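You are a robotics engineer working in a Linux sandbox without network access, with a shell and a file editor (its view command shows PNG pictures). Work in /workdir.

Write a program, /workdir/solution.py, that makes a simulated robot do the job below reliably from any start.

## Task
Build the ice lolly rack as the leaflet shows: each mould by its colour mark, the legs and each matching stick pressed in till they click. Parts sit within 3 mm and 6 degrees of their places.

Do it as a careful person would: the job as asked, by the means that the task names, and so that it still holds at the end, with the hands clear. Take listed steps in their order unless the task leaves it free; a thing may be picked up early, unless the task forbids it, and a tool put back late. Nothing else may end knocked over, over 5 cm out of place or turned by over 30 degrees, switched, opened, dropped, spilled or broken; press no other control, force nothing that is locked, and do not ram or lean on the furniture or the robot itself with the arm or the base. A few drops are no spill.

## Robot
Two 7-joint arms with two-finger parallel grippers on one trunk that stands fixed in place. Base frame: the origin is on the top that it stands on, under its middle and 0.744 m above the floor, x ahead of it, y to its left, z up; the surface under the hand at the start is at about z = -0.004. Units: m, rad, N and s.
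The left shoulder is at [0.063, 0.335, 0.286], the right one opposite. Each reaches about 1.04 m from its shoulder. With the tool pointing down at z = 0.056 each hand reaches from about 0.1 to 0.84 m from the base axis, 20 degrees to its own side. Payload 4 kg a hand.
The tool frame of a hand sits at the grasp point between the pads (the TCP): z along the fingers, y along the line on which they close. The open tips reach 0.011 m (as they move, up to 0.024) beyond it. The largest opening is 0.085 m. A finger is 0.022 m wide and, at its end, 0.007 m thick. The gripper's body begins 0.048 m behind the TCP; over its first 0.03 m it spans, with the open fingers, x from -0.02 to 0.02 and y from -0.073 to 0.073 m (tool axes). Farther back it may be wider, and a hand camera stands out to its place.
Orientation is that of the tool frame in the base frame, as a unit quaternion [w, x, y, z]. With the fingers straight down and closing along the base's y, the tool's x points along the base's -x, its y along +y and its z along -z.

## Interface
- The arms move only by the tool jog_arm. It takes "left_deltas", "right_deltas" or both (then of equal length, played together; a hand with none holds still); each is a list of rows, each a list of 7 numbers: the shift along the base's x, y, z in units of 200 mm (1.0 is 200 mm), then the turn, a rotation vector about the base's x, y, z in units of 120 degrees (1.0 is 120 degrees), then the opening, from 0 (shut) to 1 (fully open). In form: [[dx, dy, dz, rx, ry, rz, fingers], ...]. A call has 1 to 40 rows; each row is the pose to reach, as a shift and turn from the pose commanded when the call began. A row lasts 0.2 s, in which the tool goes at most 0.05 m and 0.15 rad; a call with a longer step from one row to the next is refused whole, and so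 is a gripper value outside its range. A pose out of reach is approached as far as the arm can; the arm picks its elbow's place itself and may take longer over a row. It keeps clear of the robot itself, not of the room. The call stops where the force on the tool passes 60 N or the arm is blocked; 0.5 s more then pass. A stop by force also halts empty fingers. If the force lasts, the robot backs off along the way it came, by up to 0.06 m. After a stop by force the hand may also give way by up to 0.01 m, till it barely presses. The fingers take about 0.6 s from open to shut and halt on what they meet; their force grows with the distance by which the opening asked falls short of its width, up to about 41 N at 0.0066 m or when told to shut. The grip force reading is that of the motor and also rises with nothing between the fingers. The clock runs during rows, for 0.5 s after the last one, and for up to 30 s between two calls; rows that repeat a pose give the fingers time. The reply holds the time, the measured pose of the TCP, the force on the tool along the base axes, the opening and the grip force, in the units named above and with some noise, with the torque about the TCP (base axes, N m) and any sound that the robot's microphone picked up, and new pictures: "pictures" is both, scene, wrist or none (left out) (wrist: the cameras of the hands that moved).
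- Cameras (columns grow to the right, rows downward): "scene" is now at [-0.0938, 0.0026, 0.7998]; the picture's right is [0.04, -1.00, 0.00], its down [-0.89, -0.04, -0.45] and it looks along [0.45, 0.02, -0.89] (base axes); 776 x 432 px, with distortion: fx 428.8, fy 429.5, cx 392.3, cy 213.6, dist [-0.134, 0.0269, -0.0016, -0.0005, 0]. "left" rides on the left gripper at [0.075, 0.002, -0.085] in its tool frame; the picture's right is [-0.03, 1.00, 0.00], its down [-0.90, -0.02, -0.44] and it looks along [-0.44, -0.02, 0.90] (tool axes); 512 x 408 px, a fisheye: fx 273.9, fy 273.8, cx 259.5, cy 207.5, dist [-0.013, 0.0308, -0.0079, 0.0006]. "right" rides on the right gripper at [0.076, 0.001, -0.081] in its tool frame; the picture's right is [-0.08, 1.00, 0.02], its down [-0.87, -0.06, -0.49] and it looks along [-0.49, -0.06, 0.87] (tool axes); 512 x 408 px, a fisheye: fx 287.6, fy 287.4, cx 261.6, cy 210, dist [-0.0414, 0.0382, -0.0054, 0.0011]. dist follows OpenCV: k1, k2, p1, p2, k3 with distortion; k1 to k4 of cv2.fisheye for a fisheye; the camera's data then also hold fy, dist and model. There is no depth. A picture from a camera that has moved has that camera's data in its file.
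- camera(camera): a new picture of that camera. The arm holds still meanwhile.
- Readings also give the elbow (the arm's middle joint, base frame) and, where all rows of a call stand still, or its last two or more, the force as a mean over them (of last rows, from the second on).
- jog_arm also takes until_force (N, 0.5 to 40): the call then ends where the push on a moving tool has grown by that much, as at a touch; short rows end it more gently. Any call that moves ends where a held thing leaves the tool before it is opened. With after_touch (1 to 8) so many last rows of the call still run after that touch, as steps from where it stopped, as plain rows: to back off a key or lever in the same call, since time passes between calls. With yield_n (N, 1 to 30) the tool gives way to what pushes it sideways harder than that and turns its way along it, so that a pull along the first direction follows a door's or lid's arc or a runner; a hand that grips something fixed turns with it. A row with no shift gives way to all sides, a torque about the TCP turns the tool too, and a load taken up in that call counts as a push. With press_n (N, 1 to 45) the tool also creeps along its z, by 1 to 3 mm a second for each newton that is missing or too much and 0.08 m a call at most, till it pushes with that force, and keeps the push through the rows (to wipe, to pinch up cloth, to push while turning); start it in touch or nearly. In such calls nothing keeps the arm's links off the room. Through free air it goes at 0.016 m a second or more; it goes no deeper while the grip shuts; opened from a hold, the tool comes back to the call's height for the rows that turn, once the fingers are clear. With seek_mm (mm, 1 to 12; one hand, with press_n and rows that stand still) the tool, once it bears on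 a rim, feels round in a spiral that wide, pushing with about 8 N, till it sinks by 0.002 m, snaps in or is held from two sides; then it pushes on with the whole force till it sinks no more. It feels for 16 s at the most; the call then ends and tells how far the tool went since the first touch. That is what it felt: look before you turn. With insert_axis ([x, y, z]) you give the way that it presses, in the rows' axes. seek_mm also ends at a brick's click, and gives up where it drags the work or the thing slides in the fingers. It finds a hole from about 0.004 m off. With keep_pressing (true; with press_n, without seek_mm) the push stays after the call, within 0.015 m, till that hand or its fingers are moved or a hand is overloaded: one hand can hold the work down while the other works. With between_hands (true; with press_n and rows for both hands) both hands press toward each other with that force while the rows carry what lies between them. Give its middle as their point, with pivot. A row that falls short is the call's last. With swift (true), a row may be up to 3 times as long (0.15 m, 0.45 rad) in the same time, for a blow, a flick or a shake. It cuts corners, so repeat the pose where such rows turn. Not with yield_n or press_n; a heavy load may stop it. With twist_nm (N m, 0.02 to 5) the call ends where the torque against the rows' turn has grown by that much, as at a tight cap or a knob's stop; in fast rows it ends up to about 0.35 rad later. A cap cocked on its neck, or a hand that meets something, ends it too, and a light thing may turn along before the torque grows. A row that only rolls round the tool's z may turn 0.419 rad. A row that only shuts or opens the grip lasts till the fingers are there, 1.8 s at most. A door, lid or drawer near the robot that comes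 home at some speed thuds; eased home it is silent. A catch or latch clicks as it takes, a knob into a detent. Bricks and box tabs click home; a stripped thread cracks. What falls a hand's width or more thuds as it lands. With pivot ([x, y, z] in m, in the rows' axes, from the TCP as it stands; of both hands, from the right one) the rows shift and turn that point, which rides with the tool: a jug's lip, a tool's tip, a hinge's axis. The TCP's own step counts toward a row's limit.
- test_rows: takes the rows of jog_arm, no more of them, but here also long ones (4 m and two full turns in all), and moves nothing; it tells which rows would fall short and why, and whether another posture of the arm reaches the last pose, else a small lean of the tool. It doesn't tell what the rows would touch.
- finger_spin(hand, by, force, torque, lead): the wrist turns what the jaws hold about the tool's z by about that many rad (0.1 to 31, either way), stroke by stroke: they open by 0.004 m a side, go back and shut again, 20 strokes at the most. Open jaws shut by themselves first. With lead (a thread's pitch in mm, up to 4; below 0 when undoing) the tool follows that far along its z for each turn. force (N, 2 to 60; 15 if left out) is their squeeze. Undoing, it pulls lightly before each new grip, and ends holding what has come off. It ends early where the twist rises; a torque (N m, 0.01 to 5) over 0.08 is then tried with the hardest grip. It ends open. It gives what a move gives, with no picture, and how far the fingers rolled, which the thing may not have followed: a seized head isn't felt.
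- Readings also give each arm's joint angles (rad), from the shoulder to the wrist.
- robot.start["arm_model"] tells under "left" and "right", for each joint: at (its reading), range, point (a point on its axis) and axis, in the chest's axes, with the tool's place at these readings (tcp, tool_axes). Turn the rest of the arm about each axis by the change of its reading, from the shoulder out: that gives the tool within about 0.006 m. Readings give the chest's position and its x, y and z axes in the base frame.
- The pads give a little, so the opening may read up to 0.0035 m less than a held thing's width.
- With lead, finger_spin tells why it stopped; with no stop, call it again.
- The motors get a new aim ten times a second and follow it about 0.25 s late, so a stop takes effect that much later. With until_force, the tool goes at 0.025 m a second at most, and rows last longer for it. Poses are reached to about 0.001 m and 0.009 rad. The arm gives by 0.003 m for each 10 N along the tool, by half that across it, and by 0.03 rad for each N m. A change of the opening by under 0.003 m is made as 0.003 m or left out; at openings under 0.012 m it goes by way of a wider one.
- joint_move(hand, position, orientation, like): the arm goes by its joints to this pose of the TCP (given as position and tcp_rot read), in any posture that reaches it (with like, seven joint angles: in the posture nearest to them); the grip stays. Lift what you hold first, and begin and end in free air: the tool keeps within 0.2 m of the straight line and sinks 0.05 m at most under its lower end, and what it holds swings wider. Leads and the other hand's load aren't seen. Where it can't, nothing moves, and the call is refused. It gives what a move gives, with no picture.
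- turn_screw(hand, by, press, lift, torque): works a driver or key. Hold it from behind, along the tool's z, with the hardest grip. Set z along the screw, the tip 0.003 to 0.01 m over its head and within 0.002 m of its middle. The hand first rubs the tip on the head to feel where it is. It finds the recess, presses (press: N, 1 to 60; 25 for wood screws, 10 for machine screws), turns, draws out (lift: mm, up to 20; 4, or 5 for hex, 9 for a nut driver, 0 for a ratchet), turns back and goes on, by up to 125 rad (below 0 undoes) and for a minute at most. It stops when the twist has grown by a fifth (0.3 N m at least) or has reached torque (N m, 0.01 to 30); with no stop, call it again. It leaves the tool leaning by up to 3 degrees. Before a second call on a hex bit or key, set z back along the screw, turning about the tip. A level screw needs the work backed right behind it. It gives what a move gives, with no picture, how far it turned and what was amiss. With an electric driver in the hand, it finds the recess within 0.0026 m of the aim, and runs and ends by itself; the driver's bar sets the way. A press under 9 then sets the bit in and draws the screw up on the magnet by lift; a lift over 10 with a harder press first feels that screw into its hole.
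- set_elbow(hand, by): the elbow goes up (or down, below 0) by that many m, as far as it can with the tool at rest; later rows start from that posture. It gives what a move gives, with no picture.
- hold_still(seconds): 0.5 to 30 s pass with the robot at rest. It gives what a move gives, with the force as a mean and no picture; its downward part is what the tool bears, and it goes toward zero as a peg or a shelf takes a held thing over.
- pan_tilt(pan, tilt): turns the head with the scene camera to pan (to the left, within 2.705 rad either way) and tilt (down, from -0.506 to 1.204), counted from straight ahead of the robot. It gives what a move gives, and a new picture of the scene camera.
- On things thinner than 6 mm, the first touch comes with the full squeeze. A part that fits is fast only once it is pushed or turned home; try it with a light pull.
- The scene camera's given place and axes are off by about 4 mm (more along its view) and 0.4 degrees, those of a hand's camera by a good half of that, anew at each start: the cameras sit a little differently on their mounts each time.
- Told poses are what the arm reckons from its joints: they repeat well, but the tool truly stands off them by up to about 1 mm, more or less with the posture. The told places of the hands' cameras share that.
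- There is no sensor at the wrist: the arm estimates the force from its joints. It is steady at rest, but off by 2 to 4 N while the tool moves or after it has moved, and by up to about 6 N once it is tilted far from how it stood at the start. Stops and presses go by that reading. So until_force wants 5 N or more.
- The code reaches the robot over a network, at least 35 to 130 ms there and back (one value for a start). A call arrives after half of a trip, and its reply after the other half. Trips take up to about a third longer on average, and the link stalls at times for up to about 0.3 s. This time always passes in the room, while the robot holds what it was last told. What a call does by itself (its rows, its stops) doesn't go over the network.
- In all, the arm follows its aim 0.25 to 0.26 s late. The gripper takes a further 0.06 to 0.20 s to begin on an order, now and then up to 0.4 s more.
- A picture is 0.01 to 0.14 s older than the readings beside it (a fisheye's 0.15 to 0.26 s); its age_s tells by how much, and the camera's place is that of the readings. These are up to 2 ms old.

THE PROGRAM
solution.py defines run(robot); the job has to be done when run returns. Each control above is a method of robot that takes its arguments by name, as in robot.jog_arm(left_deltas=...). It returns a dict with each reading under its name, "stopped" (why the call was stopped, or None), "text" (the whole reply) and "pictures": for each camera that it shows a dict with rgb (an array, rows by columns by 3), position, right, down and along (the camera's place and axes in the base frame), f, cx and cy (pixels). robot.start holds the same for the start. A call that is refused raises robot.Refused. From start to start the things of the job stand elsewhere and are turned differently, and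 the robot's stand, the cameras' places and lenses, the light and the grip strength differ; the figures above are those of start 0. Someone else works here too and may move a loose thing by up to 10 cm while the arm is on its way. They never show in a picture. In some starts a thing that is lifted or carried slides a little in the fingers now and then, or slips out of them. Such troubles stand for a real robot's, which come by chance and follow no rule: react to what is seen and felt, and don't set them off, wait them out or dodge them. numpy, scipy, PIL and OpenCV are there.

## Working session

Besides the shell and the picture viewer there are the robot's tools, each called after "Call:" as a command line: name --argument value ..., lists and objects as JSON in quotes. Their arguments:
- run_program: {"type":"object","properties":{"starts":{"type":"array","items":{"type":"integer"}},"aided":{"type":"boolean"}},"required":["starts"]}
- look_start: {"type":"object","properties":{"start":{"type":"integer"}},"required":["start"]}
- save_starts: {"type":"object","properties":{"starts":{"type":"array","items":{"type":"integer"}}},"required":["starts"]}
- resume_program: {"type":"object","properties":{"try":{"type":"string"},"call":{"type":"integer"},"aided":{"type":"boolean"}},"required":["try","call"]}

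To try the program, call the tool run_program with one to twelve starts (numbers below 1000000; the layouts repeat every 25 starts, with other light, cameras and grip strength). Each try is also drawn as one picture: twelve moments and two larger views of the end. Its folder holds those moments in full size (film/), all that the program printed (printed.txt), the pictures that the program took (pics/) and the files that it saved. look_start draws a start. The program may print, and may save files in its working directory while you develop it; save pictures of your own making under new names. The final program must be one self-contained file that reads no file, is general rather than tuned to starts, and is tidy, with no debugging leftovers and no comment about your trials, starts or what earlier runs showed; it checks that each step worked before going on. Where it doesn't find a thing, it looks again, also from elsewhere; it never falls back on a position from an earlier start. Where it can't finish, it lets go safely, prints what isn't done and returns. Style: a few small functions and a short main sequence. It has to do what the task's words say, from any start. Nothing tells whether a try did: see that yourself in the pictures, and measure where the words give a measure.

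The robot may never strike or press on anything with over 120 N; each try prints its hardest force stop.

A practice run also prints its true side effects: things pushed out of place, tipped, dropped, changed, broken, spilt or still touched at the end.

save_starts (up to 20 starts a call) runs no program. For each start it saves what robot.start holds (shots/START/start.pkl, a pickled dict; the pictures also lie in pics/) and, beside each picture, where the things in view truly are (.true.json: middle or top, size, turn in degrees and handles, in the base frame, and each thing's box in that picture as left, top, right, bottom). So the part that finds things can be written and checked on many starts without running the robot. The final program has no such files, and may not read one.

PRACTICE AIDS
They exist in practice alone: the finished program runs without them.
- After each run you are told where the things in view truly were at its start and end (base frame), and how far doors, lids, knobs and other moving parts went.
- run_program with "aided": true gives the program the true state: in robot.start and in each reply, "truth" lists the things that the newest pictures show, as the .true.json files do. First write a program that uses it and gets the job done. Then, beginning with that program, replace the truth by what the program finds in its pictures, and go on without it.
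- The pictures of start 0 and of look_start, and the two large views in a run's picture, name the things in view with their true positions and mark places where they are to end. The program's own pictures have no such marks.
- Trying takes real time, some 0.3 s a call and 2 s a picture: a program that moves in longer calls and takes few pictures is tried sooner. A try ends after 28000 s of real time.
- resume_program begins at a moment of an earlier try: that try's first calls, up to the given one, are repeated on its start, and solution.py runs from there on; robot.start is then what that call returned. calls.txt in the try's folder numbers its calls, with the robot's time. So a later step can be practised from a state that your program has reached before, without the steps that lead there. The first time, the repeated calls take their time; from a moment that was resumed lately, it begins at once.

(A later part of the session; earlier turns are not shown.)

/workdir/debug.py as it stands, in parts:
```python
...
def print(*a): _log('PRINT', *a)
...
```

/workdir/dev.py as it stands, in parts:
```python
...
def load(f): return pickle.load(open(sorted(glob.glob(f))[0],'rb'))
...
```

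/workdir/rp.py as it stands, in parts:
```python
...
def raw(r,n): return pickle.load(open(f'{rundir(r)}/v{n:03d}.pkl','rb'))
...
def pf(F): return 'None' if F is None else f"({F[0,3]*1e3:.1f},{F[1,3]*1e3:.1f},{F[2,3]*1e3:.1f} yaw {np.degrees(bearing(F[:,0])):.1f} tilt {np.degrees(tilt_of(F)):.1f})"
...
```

```bash
cd /workdir && cat debug.py xf.py xa.py && cat lg.sh rp.py
```

```text
# ======== debug wrapper
import pickle as _pk, time as _time, traceback as _tb, sys as _sys
np.set_printoptions(suppress=True, precision=4, linewidth=200)
_D = {'n': 0, 'calls': 0, 'truth': {}, 'clock': 0, 'scene': None}
def _log(*a):
    with open('log.txt', 'a') as f: _print(f"[{_D['calls']} {_D['clock']:.0f}]", *a, file=f)
_print = print
def print(*a): _log('PRINT', *a)
def _p(F): return 'None' if F is None else f"({F[0,3]*1e3:.1f},{F[1,3]*1e3:.1f},{F[2,3]*1e3:.1f} yaw {np.degrees(bearing(F[:,0])):.1f} tilt {np.degrees(tilt_of(F)):.1f})"
def _err(thing, F=None):
    F = thing.frame if F is None else F
    if F is None: return ''
    pts = thing.bulk.points; c = apply(F, (pts.min(0) + pts.max(0)) / 2)
    ts = [t for t in _D['truth'].values() if thing.name in t['name']]
    if not ts: return ''
    t = min(ts, key=lambda t: norm(c - t['centre']))
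    return f"err {((c - t['centre']) * 1e3).round(1)} dyaw {wrap(np.degrees(bearing(F[:,0])) - t.get('turn', t.get('yaw', 0)), 90):.1f} truetilt {t.get('tilt')} age {_D['n'] - t['n']}"
class _Robot:
    def __init__(s, r): s._r = r; s.start = r.start; s.Refused = r.Refused; _D['last'] = r.start
    def __getattr__(s, name):
        def call(**kw):
            try: rep = getattr(s._r, name)(**kw)
            except s.Refused as e: _log('   REFUSED', name, str(e)[:200], _D['last'][kw.get('hand', 'left') + '_joint angles']); raise
            _D['calls'] += 1; _D['clock'] = rep.get('clock', 0)
            if rep.get('truth'):
                if any('leg' in t['name'] for t in rep['truth']):
                    new = [t for t in rep['truth'] if 'leg' in t['name']]
                    if len(new) == 2: _D['truth'] = {k: t for k, t in _D['truth'].items() if 'leg' not in t['name']}
                for t in rep['truth']: _D['truth'][t['name'], round(t['centre'][1], 2) if 'leg' in t['name'] else 0] = dict(t, n=_D['n'] + 1)
            h = kw.get('hand') or ('left' if 'left_deltas' in kw else 'right')
            opts = {k: v for k, v in kw.items() if 'deltas' not in k and k not in ('pictures', 'insert_axis')}
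            if name == 'set_elbow': _log('   set_elbow', h, _D['last'][h + '_elbow'], '->', rep[h + '_elbow'], np.subtract(rep[h + '_position'], _D['last'][h + '_position']) * 1e3, rep['stopped'])
            elif name == 'joint_move': _log('   joint_move', h, _D['last'][h + '_joint angles'], '->', rep[h + '_joint angles'], (np.subtract(rep[h + '_position'], kw['position']) * 1e3).round(1), rep['stopped'])
            elif opts or rep.get('stopped') or rep.get('heard'):
                _log('  ', h, opts, 'pos', rep[h + '_position'], 'F', rep[h + '_ft_force'], 'open', rep[h + '_opening'], 'heard', rep.get('heard'), str(rep.get('stopped')).split('): ')[-1].split('; the comm')[0].replace('the force on the tool changed by as much as was asked', 'TOUCH'))
            if h == 'right' and _D['scene'] and rep['right_elbow'][1] < _D['scene'].middle[1] - 0.53: _log('   ELBOW', rep['right_elbow'], _D['scene'].middle)
            _D['last'] = rep
            return rep
        return call
def _wrap(owner, name, after=None, before=None):
    g = globals(); old = getattr(owner, name) if owner else g[name]
    def new(*a, **k):
        if before: before(*a, **k)
        t = _time.time(); out = old(*a, **k); _D['dt'] = _time.time() - t
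        if after: after(out, *a, **k)
        return out
    setattr(owner, name, new) if owner else g.__setitem__(name, new)
def _state():
    sc = _D['scene']
    return dict(sockets=[114 * np.sign(l.seat[0, 3]) for l in sc.legs], things=[(t.name, t.frame, t.built) for t in sc.things], table=sc.table, middle=sc.middle, size=_D.get('size'),
                hands={h.name: dict(error=h.camera_error, part=sc.things.index(h.part) if h.part else None, hold=h.hold, grip=h.jaws, purpose=h.purpose, aim=h.aim) for h in sc.hands})
def _looked(view, hand):
    P = dict(hand.reply['pictures'][hand.name]); P['rgb'] = cv2.imencode('.png', P['rgb'])[1]
    P.update(tool=hand.tool, opening=hand.opening, hand=hand.name, truth=hand.reply.get('truth'), state=_state(), call=_D['calls'])
    _D['n'] += 1; view.n = _D['n']; _pk.dump(P, open(f"v{_D['n']:03d}.pkl", 'wb'))
    _log('  view', _D['n'], hand.name, _p(hand.tool))
_wrap(Hand, 'look', _looked)
_wrap(Hand, 'calibrate', lambda o, h, v: _log('calib', h.name, h.camera_error * 1e3))
def _played(ok, hand, frames, **k):
    if not ok and _sys._getframe(2).f_code.co_name != 'rub' and not k.get('until_force') and not k.get('press_n'): _log('   SHORT', hand.name, 'want', _p(frames[-1]), 'got', _p(hand.tool), hand.reply[hand.name + '_joint angles'], [l for l in hand.reply['text'].split('\n') if not l.startswith(('left_', 'right_', 'chest', 'clock', 'head'))])
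_wrap(Hand, 'play', _played)
_wrap(Hand, 'rub', lambda o, h, g: _log('   rub', round(o * 1e3, 1)))
_wrap(Scene, 'refresh', before=lambda sc, *a: _log('REFRESH'))
_wrap(Scene, 'find_rack', before=lambda sc: _log('FIND_RACK'))
_wrap(Hand, 'feel', lambda o, *a: _log('  feel left', round(o * 1e3, 1)))
_wrap(Scene, '__init__', lambda o, s, r: _D.update(scene=s))
_wrap(Scene, 'measure_base', lambda o, s, *a: (_D.update(size=o), _log('base', o, _p(s.base.frame), 'table', s.table)))
_wrap(Scene, 'map_ground', lambda o, s, *a: _pk.dump((s.bare, s.spots), open('ground.pkl', 'wb')))
def _fitted(m, shape, frame, views, *a, **k):
    who = _sys._getframe(2).f_code.co_name
    if who in ('recognise', '<listcomp>', 'calibrate', 'best_of', 'measure_base') or not _D['scene']: return
    if who == 'check': who = _sys._getframe(3).f_code.co_name
    if who == 'still_there': who = _sys._getframe(4).f_code.co_name
    th = [t for t in _D['scene'].things if shape in [l.shape for l in (t.look, *t.fallen, t.close) if l]]
    d, r = change(frame, m.frame)
    _log('  fit', who, th[0].name if th else '?', f'sup {m.support:.2f} seen {m.seen:.0f}', 'moved', (d * 1e3).round(1), np.degrees(r).round(1), _err(th[0], m.frame) if th else '')
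_wrap(None, 'fit', _fitted)
_wrap(None, 'recognise', lambda m, look, *a: [_log('  recognise', th.name, 'FALLEN' * (look is not th.look), f"sup {m.support:.2f} seen {m.seen:.0f}", _p(m.frame), _err(th, m.frame), f"{_D['dt']:.1f}s") for th in _D['scene'].things if any(look is l for l in (th.look, *th.fallen))])
_wrap(None, 'best_grip', lambda g, sc, part, *a: _log('  grip', part.name, 'NONE') if g.hand is None else _log('  grip', part.name, g.hand.name, _p(g.tool), f"w {g.width*1e3:.1f} cost {g.cost:.2f} crowd {crowding(sc, g.tool, g.width):.2f} out {(change(g.tool,g.out@g.tool)[0][:2]*1e3).round()} {np.degrees(bearing(g.out[:,0])):.0f} {g.purpose} at {(apply(inv(part.frame) @ g.tool, (0, 0, .024)) * 1e3).round()} {_D['dt']:.1f}s"))
_wrap(None, 'grasp', lambda o, part, g: _log('  grasped', part.name, g.hand.opening, 'expected', round(g.width, 4)))
for _n in ('build_in', 'hand_over', 'lay_down', 'line_up', 'make_room'):
    _wrap(None, _n, before=lambda sc, *a, _n=_n: _log(_n.upper(), *[getattr(x, 'name', x) for x in a]))
_run = run
def run(robot):
    try: _run(_Robot(robot))
    except Exception: _log(_tb.format_exc()); _print('CRASH')
    _log('END')
# ======== practice only: opens the fingers on purpose to rehearse the recovery
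_F = dict(due=None, count={}, rng=None)
def _arm_fault(o, part, g):
    sc = _D['scene']
    if _F['rng'] is None:
        _F['rng'] = rng = np.random.default_rng(int(abs(sc.middle[0] * 1e8)))
        _F['victims'] = _victims(sc, rng); _log('VICTIMS', [p.name for p in _F['victims']])
    if part in _F['victims'] and g.purpose == 'seat':
        _F['due'] = (part, _D['clock'] + _F['rng'].uniform(*_DELAY))
_wrap(None, 'grasp', _arm_fault)
_play = Hand.play
def _faulty(self, frames, **options):
    if _F['due'] and self.part is _F['due'][0] and not options.get('press_n') and not options.get('pictures') and not self.clicked and self.jaws == 0:
        k = int((_F['due'][1] - _D['clock']) / 0.2)
        if k < len(frames):
            part, k = self.part, max(k, 1)
            _F['due'] = None; _F['victims'].remove(part)
            frames = list(frames[:min(k + 3, 34)]); frames += [frames[-1]] * 6
            rows = [np.hstack([s / 0.2, t / np.radians(120), (self.opening + 0.008) / OPEN * (j >= min(k, 31))]).tolist() for j, (s, t) in enumerate(change(self.aim, f) for f in frames)]
            self.part = None
            self.reply = self.robot.jog_arm(**{self.name + '_deltas': rows}, **options); self.aim = self.tool
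            self.set_jaws(self.opening + 0.008); self.set_jaws(0)
            self.part = part; _log('FAULT', part.name, _p(self.tool), self.opening)
            return self.arrived(self.aim)
    return _play(self, frames, **options)
Hand.play = _faulty
_DELAY = (1.0, 14)
TRIES = 5
def _victims(sc, rng):
    return [sc.legs[rng.integers(2)]] + [sc.plate] * int(rng.integers(2)) + [sc.moulds[k] for k in rng.choice(8, 2, replace=False)] + [sc.sticks[k] for k in rng.choice(4, 2, replace=False)]
def _run(robot):
    scene = Scene(robot)
    attempt(scene, Scene.survey)
    for part in scene.parts[:15]:
        if not part.anchor.built or _D['calls'] > 1500: continue
        try:
            if not scene.plate.built: attempt(scene, make_room, part)
            attempt(scene, build_in, part, done=lambda: part.built or _D['calls'] > 1500)
        except (Failed, robot.Refused) as trouble:
            print('stopped', part.name, trouble)
            for hand in scene.hands: withdraw(scene, hand)
            if not scene.plate.built: break
    _log('MISSING', [p.name for p in scene.parts[:15] if not p.built])
# lg.sh run from to : log lines between call numbers
awk -v a=$2 -v b=$3 '{n=substr($1,2)+0; if(n>=a&&n<=b)print}' /workdir/runs/$1*/log.txt | grep -v "${4:-zzzz}" | cut -c1-${5:-200}
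from dev import *
import _all
class Fake:
    start=pickle.load(open('/workdir/shots/0/start.pkl','rb'))
def rundir(r): return sorted(glob.glob(f'/workdir/runs/*{r}' if 'start' in str(r) else f'/workdir/runs/*_start{r}/ground.pkl'))[-1].replace('/ground.pkl','')
def raw(r,n): return pickle.load(open(f'{rundir(r)}/v{n:03d}.pkl','rb'))
def count(r): return len(glob.glob(rundir(r)+'/v*.pkl'))
def getview(r,n):
    P=raw(r,n); P['rgb']=cv2.imdecode(P['rgb'],1); v=View(P,P['tool'],P['opening']); v.P=P; v.n=n
    e=raw(r,min(count(r),max(n,6)))['state']['hands'][P['hand']]['error']; v.frame=pose(-v.tool[:3,:3]@e)@v.told; return v
def getviews(r,a,b): return [getview(r,n) for n in range(a,b+1)]
def scene_at(r,n):
    st=raw(r,n)['state']; sc=Scene(Fake); sc.table,sc.middle=st['table'],st['middle']; size=sc.size=st['size']
    sc.base=make_base(size); sc.base.frame=st['things'][0][1]
    sc.stand,plate=make_stand(size),make_plate(size,sc.base)
    sc.legs=[make_leg(size,sc.base,k) for k in st.get('sockets',SOCKETS)]; sc.moulds=[make_mould(size,plate,c) for c in HUES]; sc.sticks=[make_stick(size,m,c) for m,c in zip(sc.moulds,HUES)]
    sc.plate, sc.site = plate, make_site(size, sc.base)
    sc.things=[sc.base,make_leaflet(),sc.stand]+sc.parts
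    for t,(name,F,inr) in zip(sc.things,st['things']):
        assert t.name==name; t.frame=F
        t.built=inr
    for h in sc.hands:
        H=st['hands'][h.name]; h.aim=H['aim']; h.hold=H['hold']; h.part=None if H['part'] is None else sc.things[H['part']]
    sc.room = level(sc.things[1].frame[:3, 3], bearing(sc.things[1].frame[:, 0]))
    if os.path.exists(rundir(r)+'/ground.pkl'): sc.bare,sc.spots=pickle.load(open(rundir(r)+'/ground.pkl','rb'))
    sc.get=lambda n:[t for t in sc.things if t.name==n][0]
    return sc
def pf(F): return 'None' if F is None else f"({F[0,3]*1e3:.1f},{F[1,3]*1e3:.1f},{F[2,3]*1e3:.1f} yaw {np.degrees(bearing(F[:,0])):.1f} tilt {np.degrees(tilt_of(F)):.1f})"
if __name__=='__main__':
    # rp.py run scale cols n1 n2 ... [name filter]
    r=sys.argv[1]; scale=float(sys.argv[2]); cols=int(sys.argv[3]); ns=[int(a) for a in sys.argv[4:] if a.isdigit()]; names=[a for a in sys.argv[4:] if not a.isdigit()]
    ims=[]
    for n in ns:
        v=getview(r,n); items=[]
        if names:
            sc=scene_at(r,n) if len(v.P['state']['things'])>5 and v.P['state']['things'][2][1] is not None else scene_at(r,18) if count(r)>17 else pickle.load(open(f'sv/{r[-3:]}.pkl','rb')); sc.screened([v],*[t for t in sc.others() if any(k in t.name or k=='all' for k in names)]); items=[((t.look if t.stands else t.fallen[0]).shape,t.frame) for t in sc.others() if any(k in t.name or k=='all' for k in names)]
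        ims.append(label(draw(v,items,scale)[::-1,::-1],n))
    sheet(ims,cols)
def crop(v,items,at,half=60,scale=4,gain=130):
    i=draw(v,items,scale,gain); u,w=(v.project(np.array(at))*scale).astype(int); h=int(half*scale)
    i=cv2.copyMakeBorder(i,h,h,h,h,cv2.BORDER_CONSTANT); u=np.clip(u,0,512*scale-1); w=np.clip(w,0,408*scale-1); return i[int(w):int(w)+2*h,int(u):int(u)+2*h][::-1,::-1]
def truth_of(v,name):
    ts=[t for t in v.P['truth'] or [] if name in t['name']]; return ts[0] if ts else None
```

```bash
cd /workdir && for s in "602 380 405" "617 925 946" "619 1300 1318"; do set -- $s; echo "== $1"; sh lg.sh 031_start$1 $2 $3 'zzz' 260; done
```

```text
== 602
[381 790]    joint_move right [-0.288, 0.279, -0.304, 1.566, 0.082, 1.309, 0.833] -> [-0.094, 0.264, -0.045, 1.574, 0.007, 1.304, 0.904] [ 0.2 -0.1 -0.5] None
[383 792]   view 61 right (472.1,-351.0,204.5 yaw 48.7 tilt 180.0)
[387 798]   view 62 right (340.5,-322.5,204.1 yaw 106.1 tilt 179.7)
[387 798] REFRESH
[387 798]   recognise leaflet  sup 0.83 seen 163 (539.0,-146.6,-4.7 yaw 0.2 tilt 60.0)  3.1s
[387 798]   recognise stick stand  sup 0.57 seen 327 (400.4,156.6,57.7 yaw -93.7 tilt 0.0)  0.4s
[387 798]   recognise plate  sup 0.88 seen 662 (232.2,-515.4,7.5 yaw -114.1 tilt 3.6) err [-0.7  0.1 -3.1] dyaw -0.1 truetilt 3 age 0 2.9s
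[387 798]   recognise teal mould  sup 0.48 seen 103 (397.8,-356.0,90.5 yaw -179.1 tilt 0.1) err [-0.1  1.   0.8] dyaw -3.1 truetilt 0 age 0 0.8s
[387 798]   recognise blue mould  sup 0.72 seen 105 (567.1,-440.8,85.1 yaw -18.7 tilt 0.2) err [0.2 0.1 0.4] dyaw -1.7 truetilt 0 age 0 0.8s
[387 798]   recognise purple mould  sup 0.45 seen 88 (469.8,-351.5,89.5 yaw -2.6 tilt 0.0) err [-0.2  0.5 -0.2] dyaw -6.6 truetilt 0 age 0 0.8s
[387 798]   recognise pink mould  sup 0.52 seen 98 (402.1,-412.2,89.0 yaw -172.6 tilt 0.0) err [ 0.1  0.8 -0.7] dyaw -0.6 truetilt 0 age 0 0.9s
[387 798]   recognise red mould  sup 0.56 seen 103 (404.7,-467.6,88.4 yaw 179.6 tilt 0.1) err [-0.2  0.4 -1.3] dyaw 0.6 truetilt 0 age 0 0.8s
[387 798]   recognise orange mould  sup 0.50 seen 103 (474.7,-408.5,90.6 yaw -172.2 tilt 0.0) err [ 0.8 -0.4  0.9] dyaw 8.8 truetilt 0 age 0 0.8s
[387 798]   recognise yellow mould  sup 0.76 seen 103 (491.8,-589.8,84.8 yaw 112.4 tilt 0.1) err [-1.1 -0.9  0.1] dyaw 0.4 truetilt 0 age 0 0.8s
[387 798]   recognise green mould  sup 0.50 seen 110 (408.1,-523.2,88.2 yaw 175.1 tilt 0.1) err [-0.9  0.8 -1.5] dyaw 2.1 truetilt 0 age 0 1.0s
[387 798]   recognise teal stick  sup 0.80 seen 73 (363.6,186.7,60.6 yaw 177.9 tilt 0.5) err [-1.4 -0.3 -1.2] dyaw -0.1 truetilt 0 age 0 0.7s
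[387 798]   recognise blue stick  sup 0.00 seen 80 (389.0,275.9,6.0 yaw -180.0 tilt 106.0) err [  38.  -242.5   -0.3] dyaw -1.0 truetilt 106 age 4 1.5s
[387 798]   recognise purple stick  sup 0.81 seen 135 (545.4,263.8,5.6 yaw 13.2 tilt 107.2) err [-0.7 -0.  -0.5] dyaw 1.2 truetilt 106 age 4 1.6s
[387 798]   recognise pink stick  sup 0.82 seen 64 (434.9,126.2,60.5 yaw -15.7 tilt 0.7) err [-0.  -0.7 -1.3] dyaw 0.3 truetilt 0 age 8 0.8s
[387 798]   recognise red stick  sup 0.73 seen 52 (429.3,72.1,59.6 yaw 178.2 tilt 1.2) err [ 0.4 -0.  -2.2] dyaw 1.2 truetilt 0 age 0 0.7s
[387 798]   recognise orange stick  sup 0.80 seen 72 (361.7,131.9,60.6 yaw 167.1 tilt 0.9) err [-1.3  0.  -1.2] dyaw 0.1 truetilt 0 age 0 0.8s
[387 798]   recognise yellow stick  sup 0.82 seen 128 (441.3,323.6,5.8 yaw 70.1 tilt 106.4) err [-0.5 -0.1 -0.5] dyaw 1.1 truetilt 106 age 0 1.6s
[387 798]   recognise green stick  sup 0.84 seen 66 (357.0,75.4,60.8 yaw 168.6 tilt 0.3) err [-1.1  0.4 -1. ] dyaw -1.4 truetilt 0 age 0 0.9s
[387 798]   recognise leg  sup 0.48 seen 76 (300.9,-361.7,74.1 yaw 3.4 tilt 0.0) err [ -65.1 -118.7   -4.9] dyaw 1.4 truetilt 0 age 0 3.6s
[387 798]   recognise leg FALLEN sup 0.90 seen 201 (26.9,113.0,-5.7 yaw -127.6 tilt 89.6) err [-2.3 -0.3 -1. ] dyaw -2.6 truetilt 90 age 0 12.5s
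[387 798]   recognise leg FALLEN sup 0.23 seen 203 (292.9,453.0,68.0 yaw -175.9 tilt 16.8) err [233.6 370.9  39.4] dyaw 39.1 truetilt 90 age 0 19.5s
[387 798]   recognise leg FALLEN sup 0.19 seen 196 (230.0,460.4,36.9 yaw -57.3 tilt 81.3) err [207.5 371.4  36.6] dyaw -22.3 truetilt 90 age 0 49.1s
[395 845]   view 63 left (-31.1,113.7,205.0 yaw 130.5 tilt 179.8)
[398 850]    SHORT left want (1.5,58.7,300.0 yaw -115.1 tilt 180.0) got (-8.7,75.6,299.4 yaw -150.7 tilt 179.7) [0.881, -0.108, -0.836, 1.948, -0.086, 1.264, 0.941] ["left hand out of reach, approached as far as the arm can: row 4 (row 4: the arm would meet th
[399 851]    SHORT left want (1.5,58.7,300.0 yaw -115.1 tilt 180.0) got (-8.8,75.8,299.4 yaw -150.8 tilt 179.7) [0.881, -0.108, -0.836, 1.95, -0.086, 1.264, 0.944] ["left hand out of reach, approached as far as the arm can: row 1 (row 1: the arm would meet the
[399 851] PRINT the left arm did not get where it should; trying again
[399 851] BUILD_IN leg
[399 851]   grip leg left (296.5,201.3,74.3 yaw 0.8 tilt 180.0) w 5.6 cost 0.14 crowd 0.00 out [0. 0.] 0 seat at [  0.  -0. -27.] 0.1s
[400 852]    SHORT left want (296.5,201.3,300.0 yaw -85.1 tilt 180.0) got (-9.0,75.8,300.4 yaw -150.8 tilt 179.7) [0.881, -0.11, -0.834, 1.946, -0.087, 1.267, 0.944] ["left hand out of reach, approached as far as the arm can: row 2 (row 2: the arm would meet t
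[400 852] PRINT the left arm did not get where it should; trying again
[400 852] BUILD_IN leg
[400 852]   grip leg left (296.5,201.3,74.3 yaw 0.8 tilt 180.0) w 5.6 cost 0.14 crowd 0.00 out [0. 0.] 0 seat at [  0.  -0. -27.] 0.1s
[401 853]    SHORT left want (296.5,201.3,300.0 yaw -85.1 tilt 180.0) got (-9.0,75.8,300.4 yaw -150.8 tilt 179.7) [0.881, -0.11, -0.836, 1.946, -0.087, 1.267, 0.944] ["left hand out of reach, approached as far as the arm can: row 2 (row 2: the arm would meet t
[401 853] PRINT the left arm did not get where it should; trying again
[401 853] BUILD_IN leg
[401 853]   grip leg left (296.5,201.3,74.3 yaw 0.8 tilt 180.0) w 5.6 cost 0.14 crowd 0.00 out [0. 0.] 0 seat at [  0.  -0. -27.] 0.1s
[402 854]    SHORT left want (296.5,201.3,300.0 yaw -85.1 tilt 180.0) got (-9.0,75.8,300.4 yaw -150.8 tilt 179.7) [0.881, -0.11, -0.834, 1.946, -0.087, 1.267, 0.944] ["left hand out of reach, approached as far as the arm can: row 2 (row 2: the arm would meet t
[402 854] PRINT the left arm did not get where it should; trying again
[402 854] BUILD_IN leg
[402 854]   grip leg left (296.5,201.3,74.3 yaw 0.8 tilt 180.0) w 5.6 cost 0.14 crowd 0.00 out [0. 0.] 0 seat at [  0.  -0. -27.] 0.1s
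[403 855]    SHORT left want (296.5,201.3,300.0 yaw -85.1 tilt 180.0) got (-9.0,75.8,300.4 yaw -150.8 tilt 179.7) [0.881, -0.11, -0.834, 1.946, -0.087, 1.267, 0.944] ["left hand out of reach, approached as far as the arm can: row 2 (row 2: the arm would meet t
[403 855] PRINT stopped leg the left arm did not get where it should
[403 855] MISSING ['leg', 'plate', 'teal mould', 'blue mould', 'purple mould', 'pink mould', 'red mould', 'orange mould', 'yellow mould', 'green mould', 'teal stick', 'blue stick', 'purple stick', 'pink stick']
[403 855] END
== 617
[928 1898]   view 111 right (457.1,-251.2,313.7 yaw -82.1 tilt 179.8)
[932 1905]   view 112 right (499.7,-159.6,313.3 yaw 32.2 tilt 179.8)
[936 1912]   view 113 right (398.7,-159.8,313.5 yaw 147.1 tilt 179.8)
[936 1912]   recognise pink stick  sup 0.00 seen 152 (474.0,-167.3,16.8 yaw -5.6 tilt 76.8)  0.5s
[936 1912]   recognise pink stick FALLEN sup 0.02 seen 110 (402.9,-96.7,98.2 yaw 153.9 tilt 131.0)  16.4s
[936 1912]   recognise pink stick  sup 0.61 seen 152 (329.1,-282.2,20.2 yaw 155.6 tilt 106.8)  0.6s
[936 1912]   grip pink stick left (314.5,-314.7,46.5 yaw 65.8 tilt 167.4) w 14.3 cost 0.62 crowd 0.00 out [0. 0.] 0 pass at [ -0.  -9. -40.] 0.2s
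[936 1912]   grip pink stick left (314.5,-314.7,46.5 yaw 65.8 tilt 167.4) w 14.3 cost 0.62 crowd 0.00 out [0. 0.] 0 pass at [ -0.  -9. -40.] 0.2s
[941 1941]    SHORT left want (314.5,-314.7,286.3 yaw 65.8 tilt 167.4) got (314.2,-299.2,302.1 yaw 65.7 tilt 166.3) [1.133, 0.836, 0.082, 0.625, -0.232, 1.518, -2.243] ["left joints allow a turn about the tool's z of: [5.411, -0.873]"]
[941 1941] PRINT the left arm did not get where it should; trying again
[941 1941] BUILD_IN pink stick
[941 1941]   grip pink stick left (314.5,-314.7,46.5 yaw 65.8 tilt 167.4) w 14.3 cost 0.62 crowd 0.00 out [0. 0.] 0 pass at [ -0.  -9. -40.] 0.2s
[942 1944]    SHORT left want (311.0,-268.5,301.1 yaw 27.0 tilt 172.6) got (325.5,-277.5,289.8 yaw 29.2 tilt 171.1) [1.115, 0.838, 0.023, 0.644, -0.12, 1.545, -1.621] ["left joints allow a turn about the tool's z of: [4.887, -1.571]"]
[942 1944] PRINT the left arm did not get where it should; trying again
[943 1945]    SHORT left want (325.5,-277.5,300.0 yaw 29.2 tilt 171.1) got (325.1,-275.9,294.4 yaw 29.4 tilt 171.6) [1.115, 0.852, 0.024, 0.6, -0.122, 1.588, -1.627] ["left joints allow a turn about the tool's z of: [4.887, -1.396]"]
[944 1946]    SHORT left want (325.5,-277.5,300.0 yaw 29.2 tilt 171.1) got (325.8,-277.2,297.1 yaw 29.2 tilt 171.2) [1.114, 0.852, 0.023, 0.592, -0.124, 1.59, -1.623] ["left joints allow a turn about the tool's z of: [4.887, -1.396]"]
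[944 1946] PRINT the left arm did not get where it should; trying again
[944 1946] BUILD_IN pink stick
[944 1946]   grip pink stick left (314.5,-314.7,46.5 yaw 65.8 tilt 167.4) w 14.3 cost 0.62 crowd 0.00 out [0. 0.] 0 pass at [ -0.  -9. -40.] 0.2s
[945 1949]    left {} pos [0.3163, -0.2388, 0.301] F [-0.7, -0.8, -1.5] open 0.0853 heard None the arm was blocked (hand on the other arm)
[945 1949]    SHORT left want (307.4,-232.6,300.0 yaw -18.0 tilt 180.0) got (316.3,-238.8,301.0 yaw -12.0 tilt 177.4) [1.134, 0.902, -0.033, 0.468, 0.021, 1.817, -0.942] ["left joints allow a turn about the tool's z of: [4.189, -2.269]", 'stops so far: 1', 'st
[945 1949] PRINT stopped pink stick the left arm did not get where it should
[945 1949] MISSING ['pink stick']
[945 1949] END
== 619
[1302 2939]   view 189 right (345.2,-145.3,207.1 yaw 39.3 tilt 179.9)
[1307 2948]   view 190 right (245.8,-156.5,206.8 yaw 153.4 tilt 179.8)
[1307 2948]   recognise pink stick  sup 0.84 seen 160 (302.4,-174.6,13.4 yaw -51.6 tilt 107.0)  0.5s
[1307 2948]   recognise pink stick  sup 0.84 seen 160 (302.4,-174.6,13.4 yaw -51.6 tilt 107.0)  0.5s
[1307 2948]   grip pink stick left (334.4,-149.0,40.4 yaw -141.4 tilt 180.0) w 15.0 cost 0.20 crowd 0.00 out [0. 0.] 0 pass at [ -0.  -9. -40.] 0.2s
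[1312 2963]    SHORT left want (302.4,-174.6,300.0 yaw -59.6 tilt 180.0) got (309.1,-171.9,300.0 yaw -58.3 tilt 178.4) [1.009, 0.625, -0.178, 1.016, 0.08, 1.496, -0.141] ["left joints allow a turn about the tool's z of: [3.491, -3.316]"]
[1313 2964]    SHORT left want (302.4,-174.6,300.0 yaw -59.6 tilt 180.0) got (306.5,-172.7,300.6 yaw -58.6 tilt 179.1) [1.021, 0.63, -0.176, 1.004, 0.087, 1.51, -0.147] ["left joints allow a turn about the tool's z of: [3.491, -3.316]"]
[1313 2964] PRINT the left arm did not get where it should; trying again
[1313 2964] BUILD_IN pink stick
[1313 2964]   grip pink stick left (334.4,-149.0,40.4 yaw -141.4 tilt 180.0) w 15.0 cost 0.20 crowd 0.00 out [0. 0.] 0 pass at [ -0.  -9. -40.] 0.2s
[1314 2966]    left {} pos [0.3084, -0.1862, 0.2479] F [-0.5, -1.4, 0.7] open 0.0853 heard None the arm was blocked (hand on the other arm)
[1314 2966]    SHORT left want (302.4,-174.6,206.7 yaw -59.6 tilt 180.0) got (308.4,-186.2,247.9 yaw -58.9 tilt 171.0) [0.965, 0.579, -0.213, 1.281, 0.065, 1.143, -0.124] ["left joints allow a turn about the tool's z of: [3.665, -3.491]", 'stops so far: 1', 's
[1314 2966] PRINT the left arm did not get where it should; trying again
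[1315 2967] BUILD_IN pink stick
[1315 2967]   grip pink stick left (334.4,-149.0,40.4 yaw -141.4 tilt 180.0) w 15.0 cost 0.20 crowd 0.00 out [0. 0.] 0 pass at [ -0.  -9. -40.] 0.2s
[1316 2969]    SHORT left want (302.4,-174.6,206.7 yaw -59.6 tilt 180.0) got (306.3,-178.9,231.5 yaw -59.5 tilt 174.5) [1.0, 0.607, -0.197, 1.276, 0.11, 1.171, -0.155] ["left joints allow a turn about the tool's z of: [3.665, -3.491]", 'stops so far: 1']
[1316 2969] PRINT the left arm did not get where it should; trying again
[1317 2970]    SHORT left want (306.3,-178.9,300.0 yaw -59.5 tilt 174.5) got (304.6,-169.7,270.2 yaw -59.5 tilt 179.7) [1.023, 0.634, -0.187, 1.096, 0.115, 1.421, -0.152] ["left joints allow a turn about the tool's z of: [3.665, -1.745]", 'stops so far: 1']
[1317 2970] PRINT stopped pink stick the left arm did not get where it should
[1318 2971]    SHORT left want (304.6,-169.7,300.0 yaw -59.5 tilt 179.7) got (304.3,-169.8,282.6 yaw -59.8 tilt 179.4) [1.028, 0.637, -0.185, 1.051, 0.117, 1.473, -0.147] ['left hand out of reach, approached as far as the arm can: row 1 (row 1: the arm would m
```

```bash
cd /workdir && for s in "600 140 162" "605 680 687" "614 152 159"; do set -- $s; echo "== $1"; sh lg.sh 031_start$1 $2 $3 'zzz' 300; done
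```

```text
== 600
[140 300]    right {'until_force': 6} pos [0.2388, 0.1872, 0.0928] F [-0.3, 0.2, 0.0] open 0.0164 heard None None
[140 300]   feel left 0.6
[141 301]   grasped leg 0.0063 expected 0.0064
[143 305] LINE_UP right
[146 309]   view 25 right (294.2,62.6,137.6 yaw 6.8 tilt 170.3)
[146 309]   fit line_up base sup 0.93 seen 467 moved [-0.4  0.3  0. ] [0.  0.  0.3] 
[147 310]    SHORT right want (325.2,44.5,137.8 yaw 6.9 tilt 170.2) got (323.9,48.2,139.4 yaw 6.3 tilt 170.3) [1.283, 0.487, 0.344, 1.857, -0.075, 0.696, -0.819] ["right joints allow a turn about the tool's z of: [2.967, -4.887]"]
[148 311]    SHORT right want (325.2,44.5,137.8 yaw 6.9 tilt 170.2) got (324.9,47.4,139.1 yaw 6.6 tilt 170.6) [1.279, 0.49, 0.344, 1.85, -0.073, 0.707, -0.813] ["right joints allow a turn about the tool's z of: [2.967, -4.887]"]
[148 311] PRINT the right arm did not get where it should; trying again
[149 312]    SHORT right want (324.9,47.4,300.0 yaw 6.6 tilt 170.6) got (325.8,40.9,297.1 yaw 7.4 tilt 170.1) [1.325, 0.307, 0.379, 1.555, 0.033, 1.203, -0.852] ["right joints allow a turn about the tool's z of: [3.142, -4.189]"]
[150 313] BUILD_IN leg
[150 313] LINE_UP right
[152 316]   view 26 right (292.8,62.9,137.8 yaw 7.0 tilt 170.2)
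[152 316]   fit line_up base sup 0.93 seen 476 moved [ 0.3 -0.7  0. ] [0.  0.  0.1] 
[153 316]    SHORT right want (325.4,43.8,137.8 yaw 7.0 tilt 170.2) got (324.7,47.8,139.3 yaw 6.4 tilt 170.3) [1.272, 0.487, 0.332, 1.854, -0.061, 0.698, -0.827] ["right joints allow a turn about the tool's z of: [2.967, -4.887]"]
[154 318]    SHORT right want (325.4,43.8,137.8 yaw 7.0 tilt 170.2) got (325.2,46.2,139.1 yaw 6.6 tilt 170.3) [1.272, 0.487, 0.332, 1.855, -0.058, 0.7, -0.827] ["right joints allow a turn about the tool's z of: [2.967, -4.887]"]
[154 318] PRINT the right arm did not get where it should; trying again
[155 319]    SHORT right want (325.2,46.2,300.0 yaw 6.6 tilt 170.3) got (326.4,39.2,297.7 yaw 7.4 tilt 170.0) [1.346, 0.307, 0.41, 1.557, 0.024, 1.204, -0.84] ["right joints allow a turn about the tool's z of: [3.142, -4.189]"]
[156 320] BUILD_IN leg
[156 320] LAY_DOWN right
[159 326]    SHORT right want (163.0,-52.6,116.6 yaw 91.8 tilt 170.3) got (163.6,-50.7,120.2 yaw 91.7 tilt 170.5) [1.271, 0.225, 0.194, 2.384, -0.36, 0.429, 0.838] ["right joints allow a turn about the tool's z of: [4.712, -4.014]"]
[160 327]    SHORT right want (163.0,-52.6,116.6 yaw 91.8 tilt 170.3) got (163.5,-50.5,119.8 yaw 91.6 tilt 170.0) [1.272, 0.222, 0.19, 2.395, -0.365, 0.412, 0.836] ["right joints allow a turn about the tool's z of: [4.712, -4.014]"]
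[160 327] PRINT the right arm did not get where it should; trying again
[161 329]    SHORT right want (163.5,-50.5,300.0 yaw 91.6 tilt 170.0) got (161.5,-55.1,293.2 yaw 91.8 tilt 170.2) [1.333, -0.124, 0.195, 2.035, -0.077, 1.082, 0.496] ["right joints allow a turn about the tool's z of: [3.665, -2.618]"]
[162 330] BUILD_IN leg
[162 330] LAY_DOWN right
== 605
[680 1369]   view 97 left (363.9,-53.2,255.4 yaw -3.3 tilt 179.7)
[680 1369]   fit line_up teal stick sup 0.68 seen 34 moved [-0.5  0.1  2.8] [ 0.1  1.5 -0. ] err [-0.6 -0.2  1.2] dyaw -0.3 truetilt 0 age 0
[680 1369]   fit line_up teal mould sup 0.84 seen 52 moved [-1.  -0.1  0. ] [-0.   0.   0.2] err [-0.3 -0.7  1.2] dyaw -0.4 truetilt 0 age 0
[682 1375]    left {'until_force': 8} pos [0.3907, -0.0774, 0.1954] F [-1.1, -0.1, 0.1] open 0.0195 heard None None
[684 1378] FAULT teal stick (390.8,-77.4,195.4 yaw -3.3 tilt 179.0) 0.0
[684 1378] PRINT the teal stick slipped out of the fingers; trying again
[685 1379]    left {} pos [0.3905, -0.0775, 0.2658] F [-1.0, -0.8, -1.6] open 0.0 heard None the held thing left the tool
[685 1379]    SHORT left want (390.8,-77.4,300.0 yaw -3.3 tilt 179.0) got (390.5,-77.5,265.8 yaw -3.3 tilt 178.9) [0.946, 0.532, 0.093, 1.274, -0.04, 1.323, -0.799] ["left joints allow a turn about the tool's z of: [4.538, -2.967]", 'stopped in row 3 (left hand): the held thing left the tool; the co
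[685 1379] PRINT the left arm did not get where it should; trying again
[686 1380] BUILD_IN teal stick
[686 1380]   grip teal stick right (391.5,-77.4,198.0 yaw -3.3 tilt 179.5) w 11.2 cost 0.15 crowd 0.00 out [0. 0.] 0 seat at [ 0. -0. 12.] 0.1s
== 614
[153 305]    SHORT left want (306.0,-1.2,134.0 yaw 3.9 tilt 160.6) got (306.9,-1.2,136.4 yaw 3.8 tilt 160.1) [0.564, 0.63, -0.279, 1.662, -0.112, 1.1, -0.812] ["left joints allow a turn about the tool's z of: [5.061, -3.142]"]
[155 306]   view 26 left (305.9,-1.5,134.3 yaw 4.1 tilt 160.6)
[155 306]   fit line_up base sup 0.85 seen 468 moved [-0.  -0.2  0. ] [0. 0. 0.] 
[156 308]    SHORT left want (337.5,-21.3,134.0 yaw 3.9 tilt 160.6) got (335.9,-19.2,130.8 yaw 4.2 tilt 160.8) [0.583, 0.695, -0.257, 1.545, -0.091, 1.148, -0.826] ["left joints allow a turn about the tool's z of: [4.887, -3.142]"]
[157 308]    SHORT left want (337.5,-21.3,134.0 yaw 3.9 tilt 160.6) got (338.3,-23.8,134.9 yaw 3.7 tilt 160.7) [0.571, 0.691, -0.267, 1.539, -0.101, 1.145, -0.81] ["left joints allow a turn about the tool's z of: [4.887, -3.142]"]
[157 308] PRINT the left arm did not get where it should; trying again
[158 310] BUILD_IN leg
[158 310] LAY_DOWN left
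```

```bash
cd /workdir && grep -m2 "would meet" runs/031_start602/log.txt | cut -c200-700; grep "would m" runs/031_start619/log.txt | cut -c200-700; sh lg.sh 031_start602 388 398 'recognise' 260; grep "base " runs/031_start6{17,19,02,00,14}/log.txt | grep -v fit | cut -c1-200; grep -h "would meet" runs/*/log.txt | sed 's/.*would meet/would meet/' | cut -c1-60 | sort | uniq -c; head -5 runs/031_start617/calls.txt; sed -n 934,946p runs/031_start617/calls.txt | cut -c1-250
```

```text
ed as far as the arm can: row 4 (row 4: the arm would meet the robot's body; short by 0.003 m and 0.087 rad)", "left joints allow a turn about the tool's z of: [0.698, 0.0]"]
d as far as the arm can: row 1 (row 1: the arm would meet the robot's body; short by 0.004 m and 0.122 rad)", "left joints allow a turn about the tool's z of: [0.698, 0.0]"]
proached as far as the arm can: row 1 (row 1: the arm would meet the other arm; short by 0.014 m and 0.0 rad)', "left joints allow a turn about the tool's z of: [3.491, 0.0]", 'stops so far: 1']
[395 845]   view 63 left (-31.1,113.7,205.0 yaw 130.5 tilt 179.8)
[398 850]    SHORT left want (1.5,58.7,300.0 yaw -115.1 tilt 180.0) got (-8.7,75.6,299.4 yaw -150.7 tilt 179.7) [0.881, -0.108, -0.836, 1.948, -0.086, 1.264, 0.941] ["left hand out of reach, approached as far as the arm can: row 4 (row 4: the arm would meet th
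runs/031_start617/log.txt:[20 37] base 1.020033848671233 (343.8,56.0,18.4 yaw 87.0 tilt 0.0) table -0.001967057619362625
runs/031_start617/log.txt:[83 148] base 1.0192550867358334 (344.5,56.3,18.8 yaw 87.0 tilt 0.0) table -0.001581714885144702
runs/031_start619/log.txt:[20 39] base 1.0662984135922202 (362.3,136.1,13.5 yaw -2.0 tilt 0.0) table -0.007860063711622957
runs/031_start619/log.txt:[81 151] base 1.0675706177779969 (361.9,136.8,13.1 yaw -2.0 tilt 0.0) table -0.008267274121094757
runs/031_start602/log.txt:[20 34] base 0.927802326153548 (360.4,-136.9,9.1 yaw -88.3 tilt 0.0) table -0.009412294705030914
runs/031_start602/log.txt:[80 140] base 0.9346376469626202 (359.8,-136.8,7.9 yaw -88.4 tilt 0.0) table -0.010794948860147922
runs/031_start600/log.txt:[19 34] base 1.0711898781657037 (344.7,-75.9,16.8 yaw -83.2 tilt 0.0) table -0.00458304804970755
runs/031_start600/log.txt:[79 135] base 1.070176091643157 (344.7,-76.4,17.0 yaw -83.3 tilt 0.0) table -0.004401917665688912
runs/031_start614/log.txt:[21 38] base 1.0230191606870964 (319.9,96.8,15.9 yaw -86.0 tilt 0.0) table -0.004541772711409729
runs/031_start614/log.txt:[81 144] base 1.026514926770093 (319.3,95.5,15.5 yaw -86.0 tilt 0.0) table -0.005066057352775414
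      1 would meet the other arm; short by 0.001 m and 0.105 rad)', 
      1 would meet the other arm; short by 0.002 m and 0.087 rad)', 
      2 would meet the other arm; short by 0.002 m and 0.122 rad)', 
      1 would meet the other arm; short by 0.004 m and 0.122 rad)', 
      1 would meet the other arm; short by 0.004 m and 0.14 rad)', "
      1 would meet the other arm; short by 0.006 m and 0.017 rad)', 
      1 would meet the other arm; short by 0.014 m and 0.0 rad)', "l
      1 would meet the other arm; short by 0.023 m and 0.017 rad)', 
      1 would meet the other arm; short by 0.042 m and 0.035 rad)', 
      2 would meet the other arm; short by 0.043 m and 0.035 rad)', 
      1 would meet the other arm; short by 0.044 m and 0.035 rad)', 
      1 would meet the robot's body; short by 0.003 m and 0.087 rad)
      1 would meet the robot's body; short by 0.004 m and 0.122 rad)
      1 would meet the robot's body; short by 0.026 m and 0.14 rad)"
      4 would meet the robot's body; short by 0.033 m and 0.122 rad)
1 3.6 s joint_move
2 7.0 s jog_arm
3 10.2 s jog_arm
4 11.2 s jog_arm
5 14.0 s jog_arm
934 1910.0 s jog_arm
935 1911.0 s jog_arm
936 1911.9 s jog_arm
937 1930.5 s jog_arm
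938 1933.3 s jog_arm
939 1934.4 s jog_arm
940 1937.7 s jog_arm
941 1940.7 s jog_arm
942 1943.7 s jog_arm
943 1944.7 s jog_arm
944 1945.7 s jog_arm
945 1948.6 s jog_arm
```

```bash
cd /workdir && ls runs/031_start617 | grep -v '^v[0-9]' ; ls runs/031_start617/film; python - <<'P'
import pickle
s=pickle.load(open('/workdir/shots/0/start.pkl','rb'))
print(s['arm_model'])
print(s['text'][:3000])
P
```

```text
calls.txt
film
film.png
ground.pkl
log.txt
pics
printed.txt
solution.py
00_0s.png
01_58s.png
02_104s.png
03_189s.png
04_297s.png
05_463s.png
06_707s.png
07_871s.png
08_1082s.png
09_1338s.png
10_1647s.png
11_1949s.png
{'left': {'at': [0.49393, 0.50859, -0.22218, 1.42454, 0.11397, 1.22156, 2.41449], 'range': [[-3.05433, 3.05433], [-2.19911, 2.19911], [-3.05433, 3.05433], [0.03491, 2.53073], [-3.05433, 3.05433], [-2.04204, 2.04204], [-3.05433, 3.05433]], 'point': [[0.06, 0.33, -0.1283], [0.0625, 0.3347, 0.0], [0.1558, 0.2918, 0.1838], [0.2419, 0.2383, 0.3682], [0.3841, 0.1031, 0.2975], [0.4582, 0.0367, 0.2612], [0.458, 0.0366, 0.0938]], 'axis': [[0.0, 0.0, -1.0], [0.4741, 0.8805, 0.0], [0.4287, -0.2308, 0.8735], [0.632, 0.7675, -0.1073], [0.7012, -0.6253, -0.3425], [0.6654, 0.7465, -0.0005], [-0.0007, -0.0001, -1.0]], 'slides': [False, False, False, False, False, False, False], 'tcp': [0.4579, 0.0366, -0.0483], 'tool_axes': [[-1.0, 0.0009, 0.0007], [0.0009, 1.0, -0.0001], [-0.0007, -0.0001, -1.0]]}, 'right': {'at': [-0.80372, 0.57334, -1.457, 1.54217, 0.56898, 1.53292, 2.48465], 'range': [[-3.05433, 3.05433], [-2.19911, 2.19911], [-3.05433, 3.05433], [0.03491, 2.53073], [-3.05433, 3.05433], [-2.04204, 2.04204], [-3.05433, 3.05433]], 'point': [[0.06, -0.33, -0.1283], [0.0561, -0.3337, 0.0], [0.1307, -0.4203, 0.1768], [0.2068, -0.4981, 0.357], [0.3687, -0.3668, 0.3526], [0.4525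, -0.3021, 0.3486], [0.4523, -0.3018, 0.1811]], 'axis': [[0.0, 0.0, 1.0], [0.7199, 0.694, 0.0], [-0.3765, 0.3905, -0.8401], [-0.4975, 0.6798, 0.5389], [-0.792, -0.6094, 0.0376], [-0.6098, 0.7926, 0.0006], [0.0001, -0.0007, 1.0]], 'slides': [False, False, False, False, False, False, False], 'tcp': [0.4523, -0.3017, 0.0391], 'tool_axes': [[-1.0, 0.0011, 0.0001], [0.0011, 1.0, 0.0007], [-0.0001, 0.0007, -1.0]]}}
clock: 0.0
left_position: [0.4581, 0.0365, 0.2376]
left_tcp_rot: [0.0, 0.0, 1.0, 0.0]
left_ft_force: [0.0, 0.0, 0.0]
left_wrist_torque: [0.0, 0.0, 0.0]
left_opening: 0.0852
left_grip_force: 0.0
left_joint angles: [0.494, 0.508, -0.222, 1.424, 0.113, 1.222, 2.414]
left_elbow: [0.242, 0.2381, 0.6541]
right_position: [0.4525, -0.3018, 0.3247]
right_tcp_rot: [0.0, 0.001, 1.0, 0.0]
right_ft_force: [0.0, 0.0, 0.0]
right_wrist_torque: [0.0, 0.0, 0.0]
right_opening: 0.0852
right_grip_force: 0.1
right_joint angles: [-0.805, 0.572, -1.457, 1.543, 0.569, 1.532, 2.485]
right_elbow: [0.2069, -0.4979, 0.643]
chest position: [-0.0, 0.0001, 0.2858]
chest axes: [[1.0, 0.0001, 0.0], [-0.0001, 1.0, 0.0], [0.0, 0.0, 1.0]]
head pan, tilt: [0.038, 1.1]
```

```bash
cd /workdir && python - <<'P'
import cv2,numpy as np
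ims=[cv2.imread(f) for f in ['runs/031_start617/film/11_1949s.png']+[sorted(__import__('glob').glob(f'runs/031_start{s}/film/11_*'))[0] for s in (619,602)]]
print([i.shape for i in ims])
cv2.imwrite('v/m.png',np.vstack([cv2.resize(i,None,fx=0.8,fy=0.8) for i in ims]))
P
python - <<'P'
from rp import *
for r,n in (('031_start600',25),('031_start614',26),('031_start617',113),('031_start619',190)):
    st=raw(r,n)['state']; print(r,{h:pf(st['hands'][h]['aim']) for h in st['hands']}, st['middle'])
P
```

```text
[(400, 640, 3), (400, 640, 3), (400, 640, 3)]
031_start600 {'left': '(330.1,587.2,330.0 yaw 0.0 tilt 179.9)', 'right': '(294.0,62.6,137.6 yaw 6.7 tilt 170.3)'} [ 0.3447 -0.0764 -0.0044]
031_start614 {'left': '(305.9,-1.4,134.2 yaw 4.0 tilt 160.6)', 'right': '(330.1,-304.5,330.0 yaw 0.1 tilt 180.0)'} [ 0.3193  0.0955 -0.0051]
031_start617 {'left': '(329.9,456.3,330.0 yaw 0.1 tilt 180.0)', 'right': '(398.7,-159.7,313.4 yaw 147.1 tilt 179.9)'} [ 0.3445  0.0563 -0.0016]
031_start619 {'left': '(330.1,540.8,330.0 yaw -0.1 tilt 179.9)', 'right': '(245.6,-156.6,206.7 yaw 153.6 tilt 179.9)'} [ 0.3619  0.1368 -0.0083]
```

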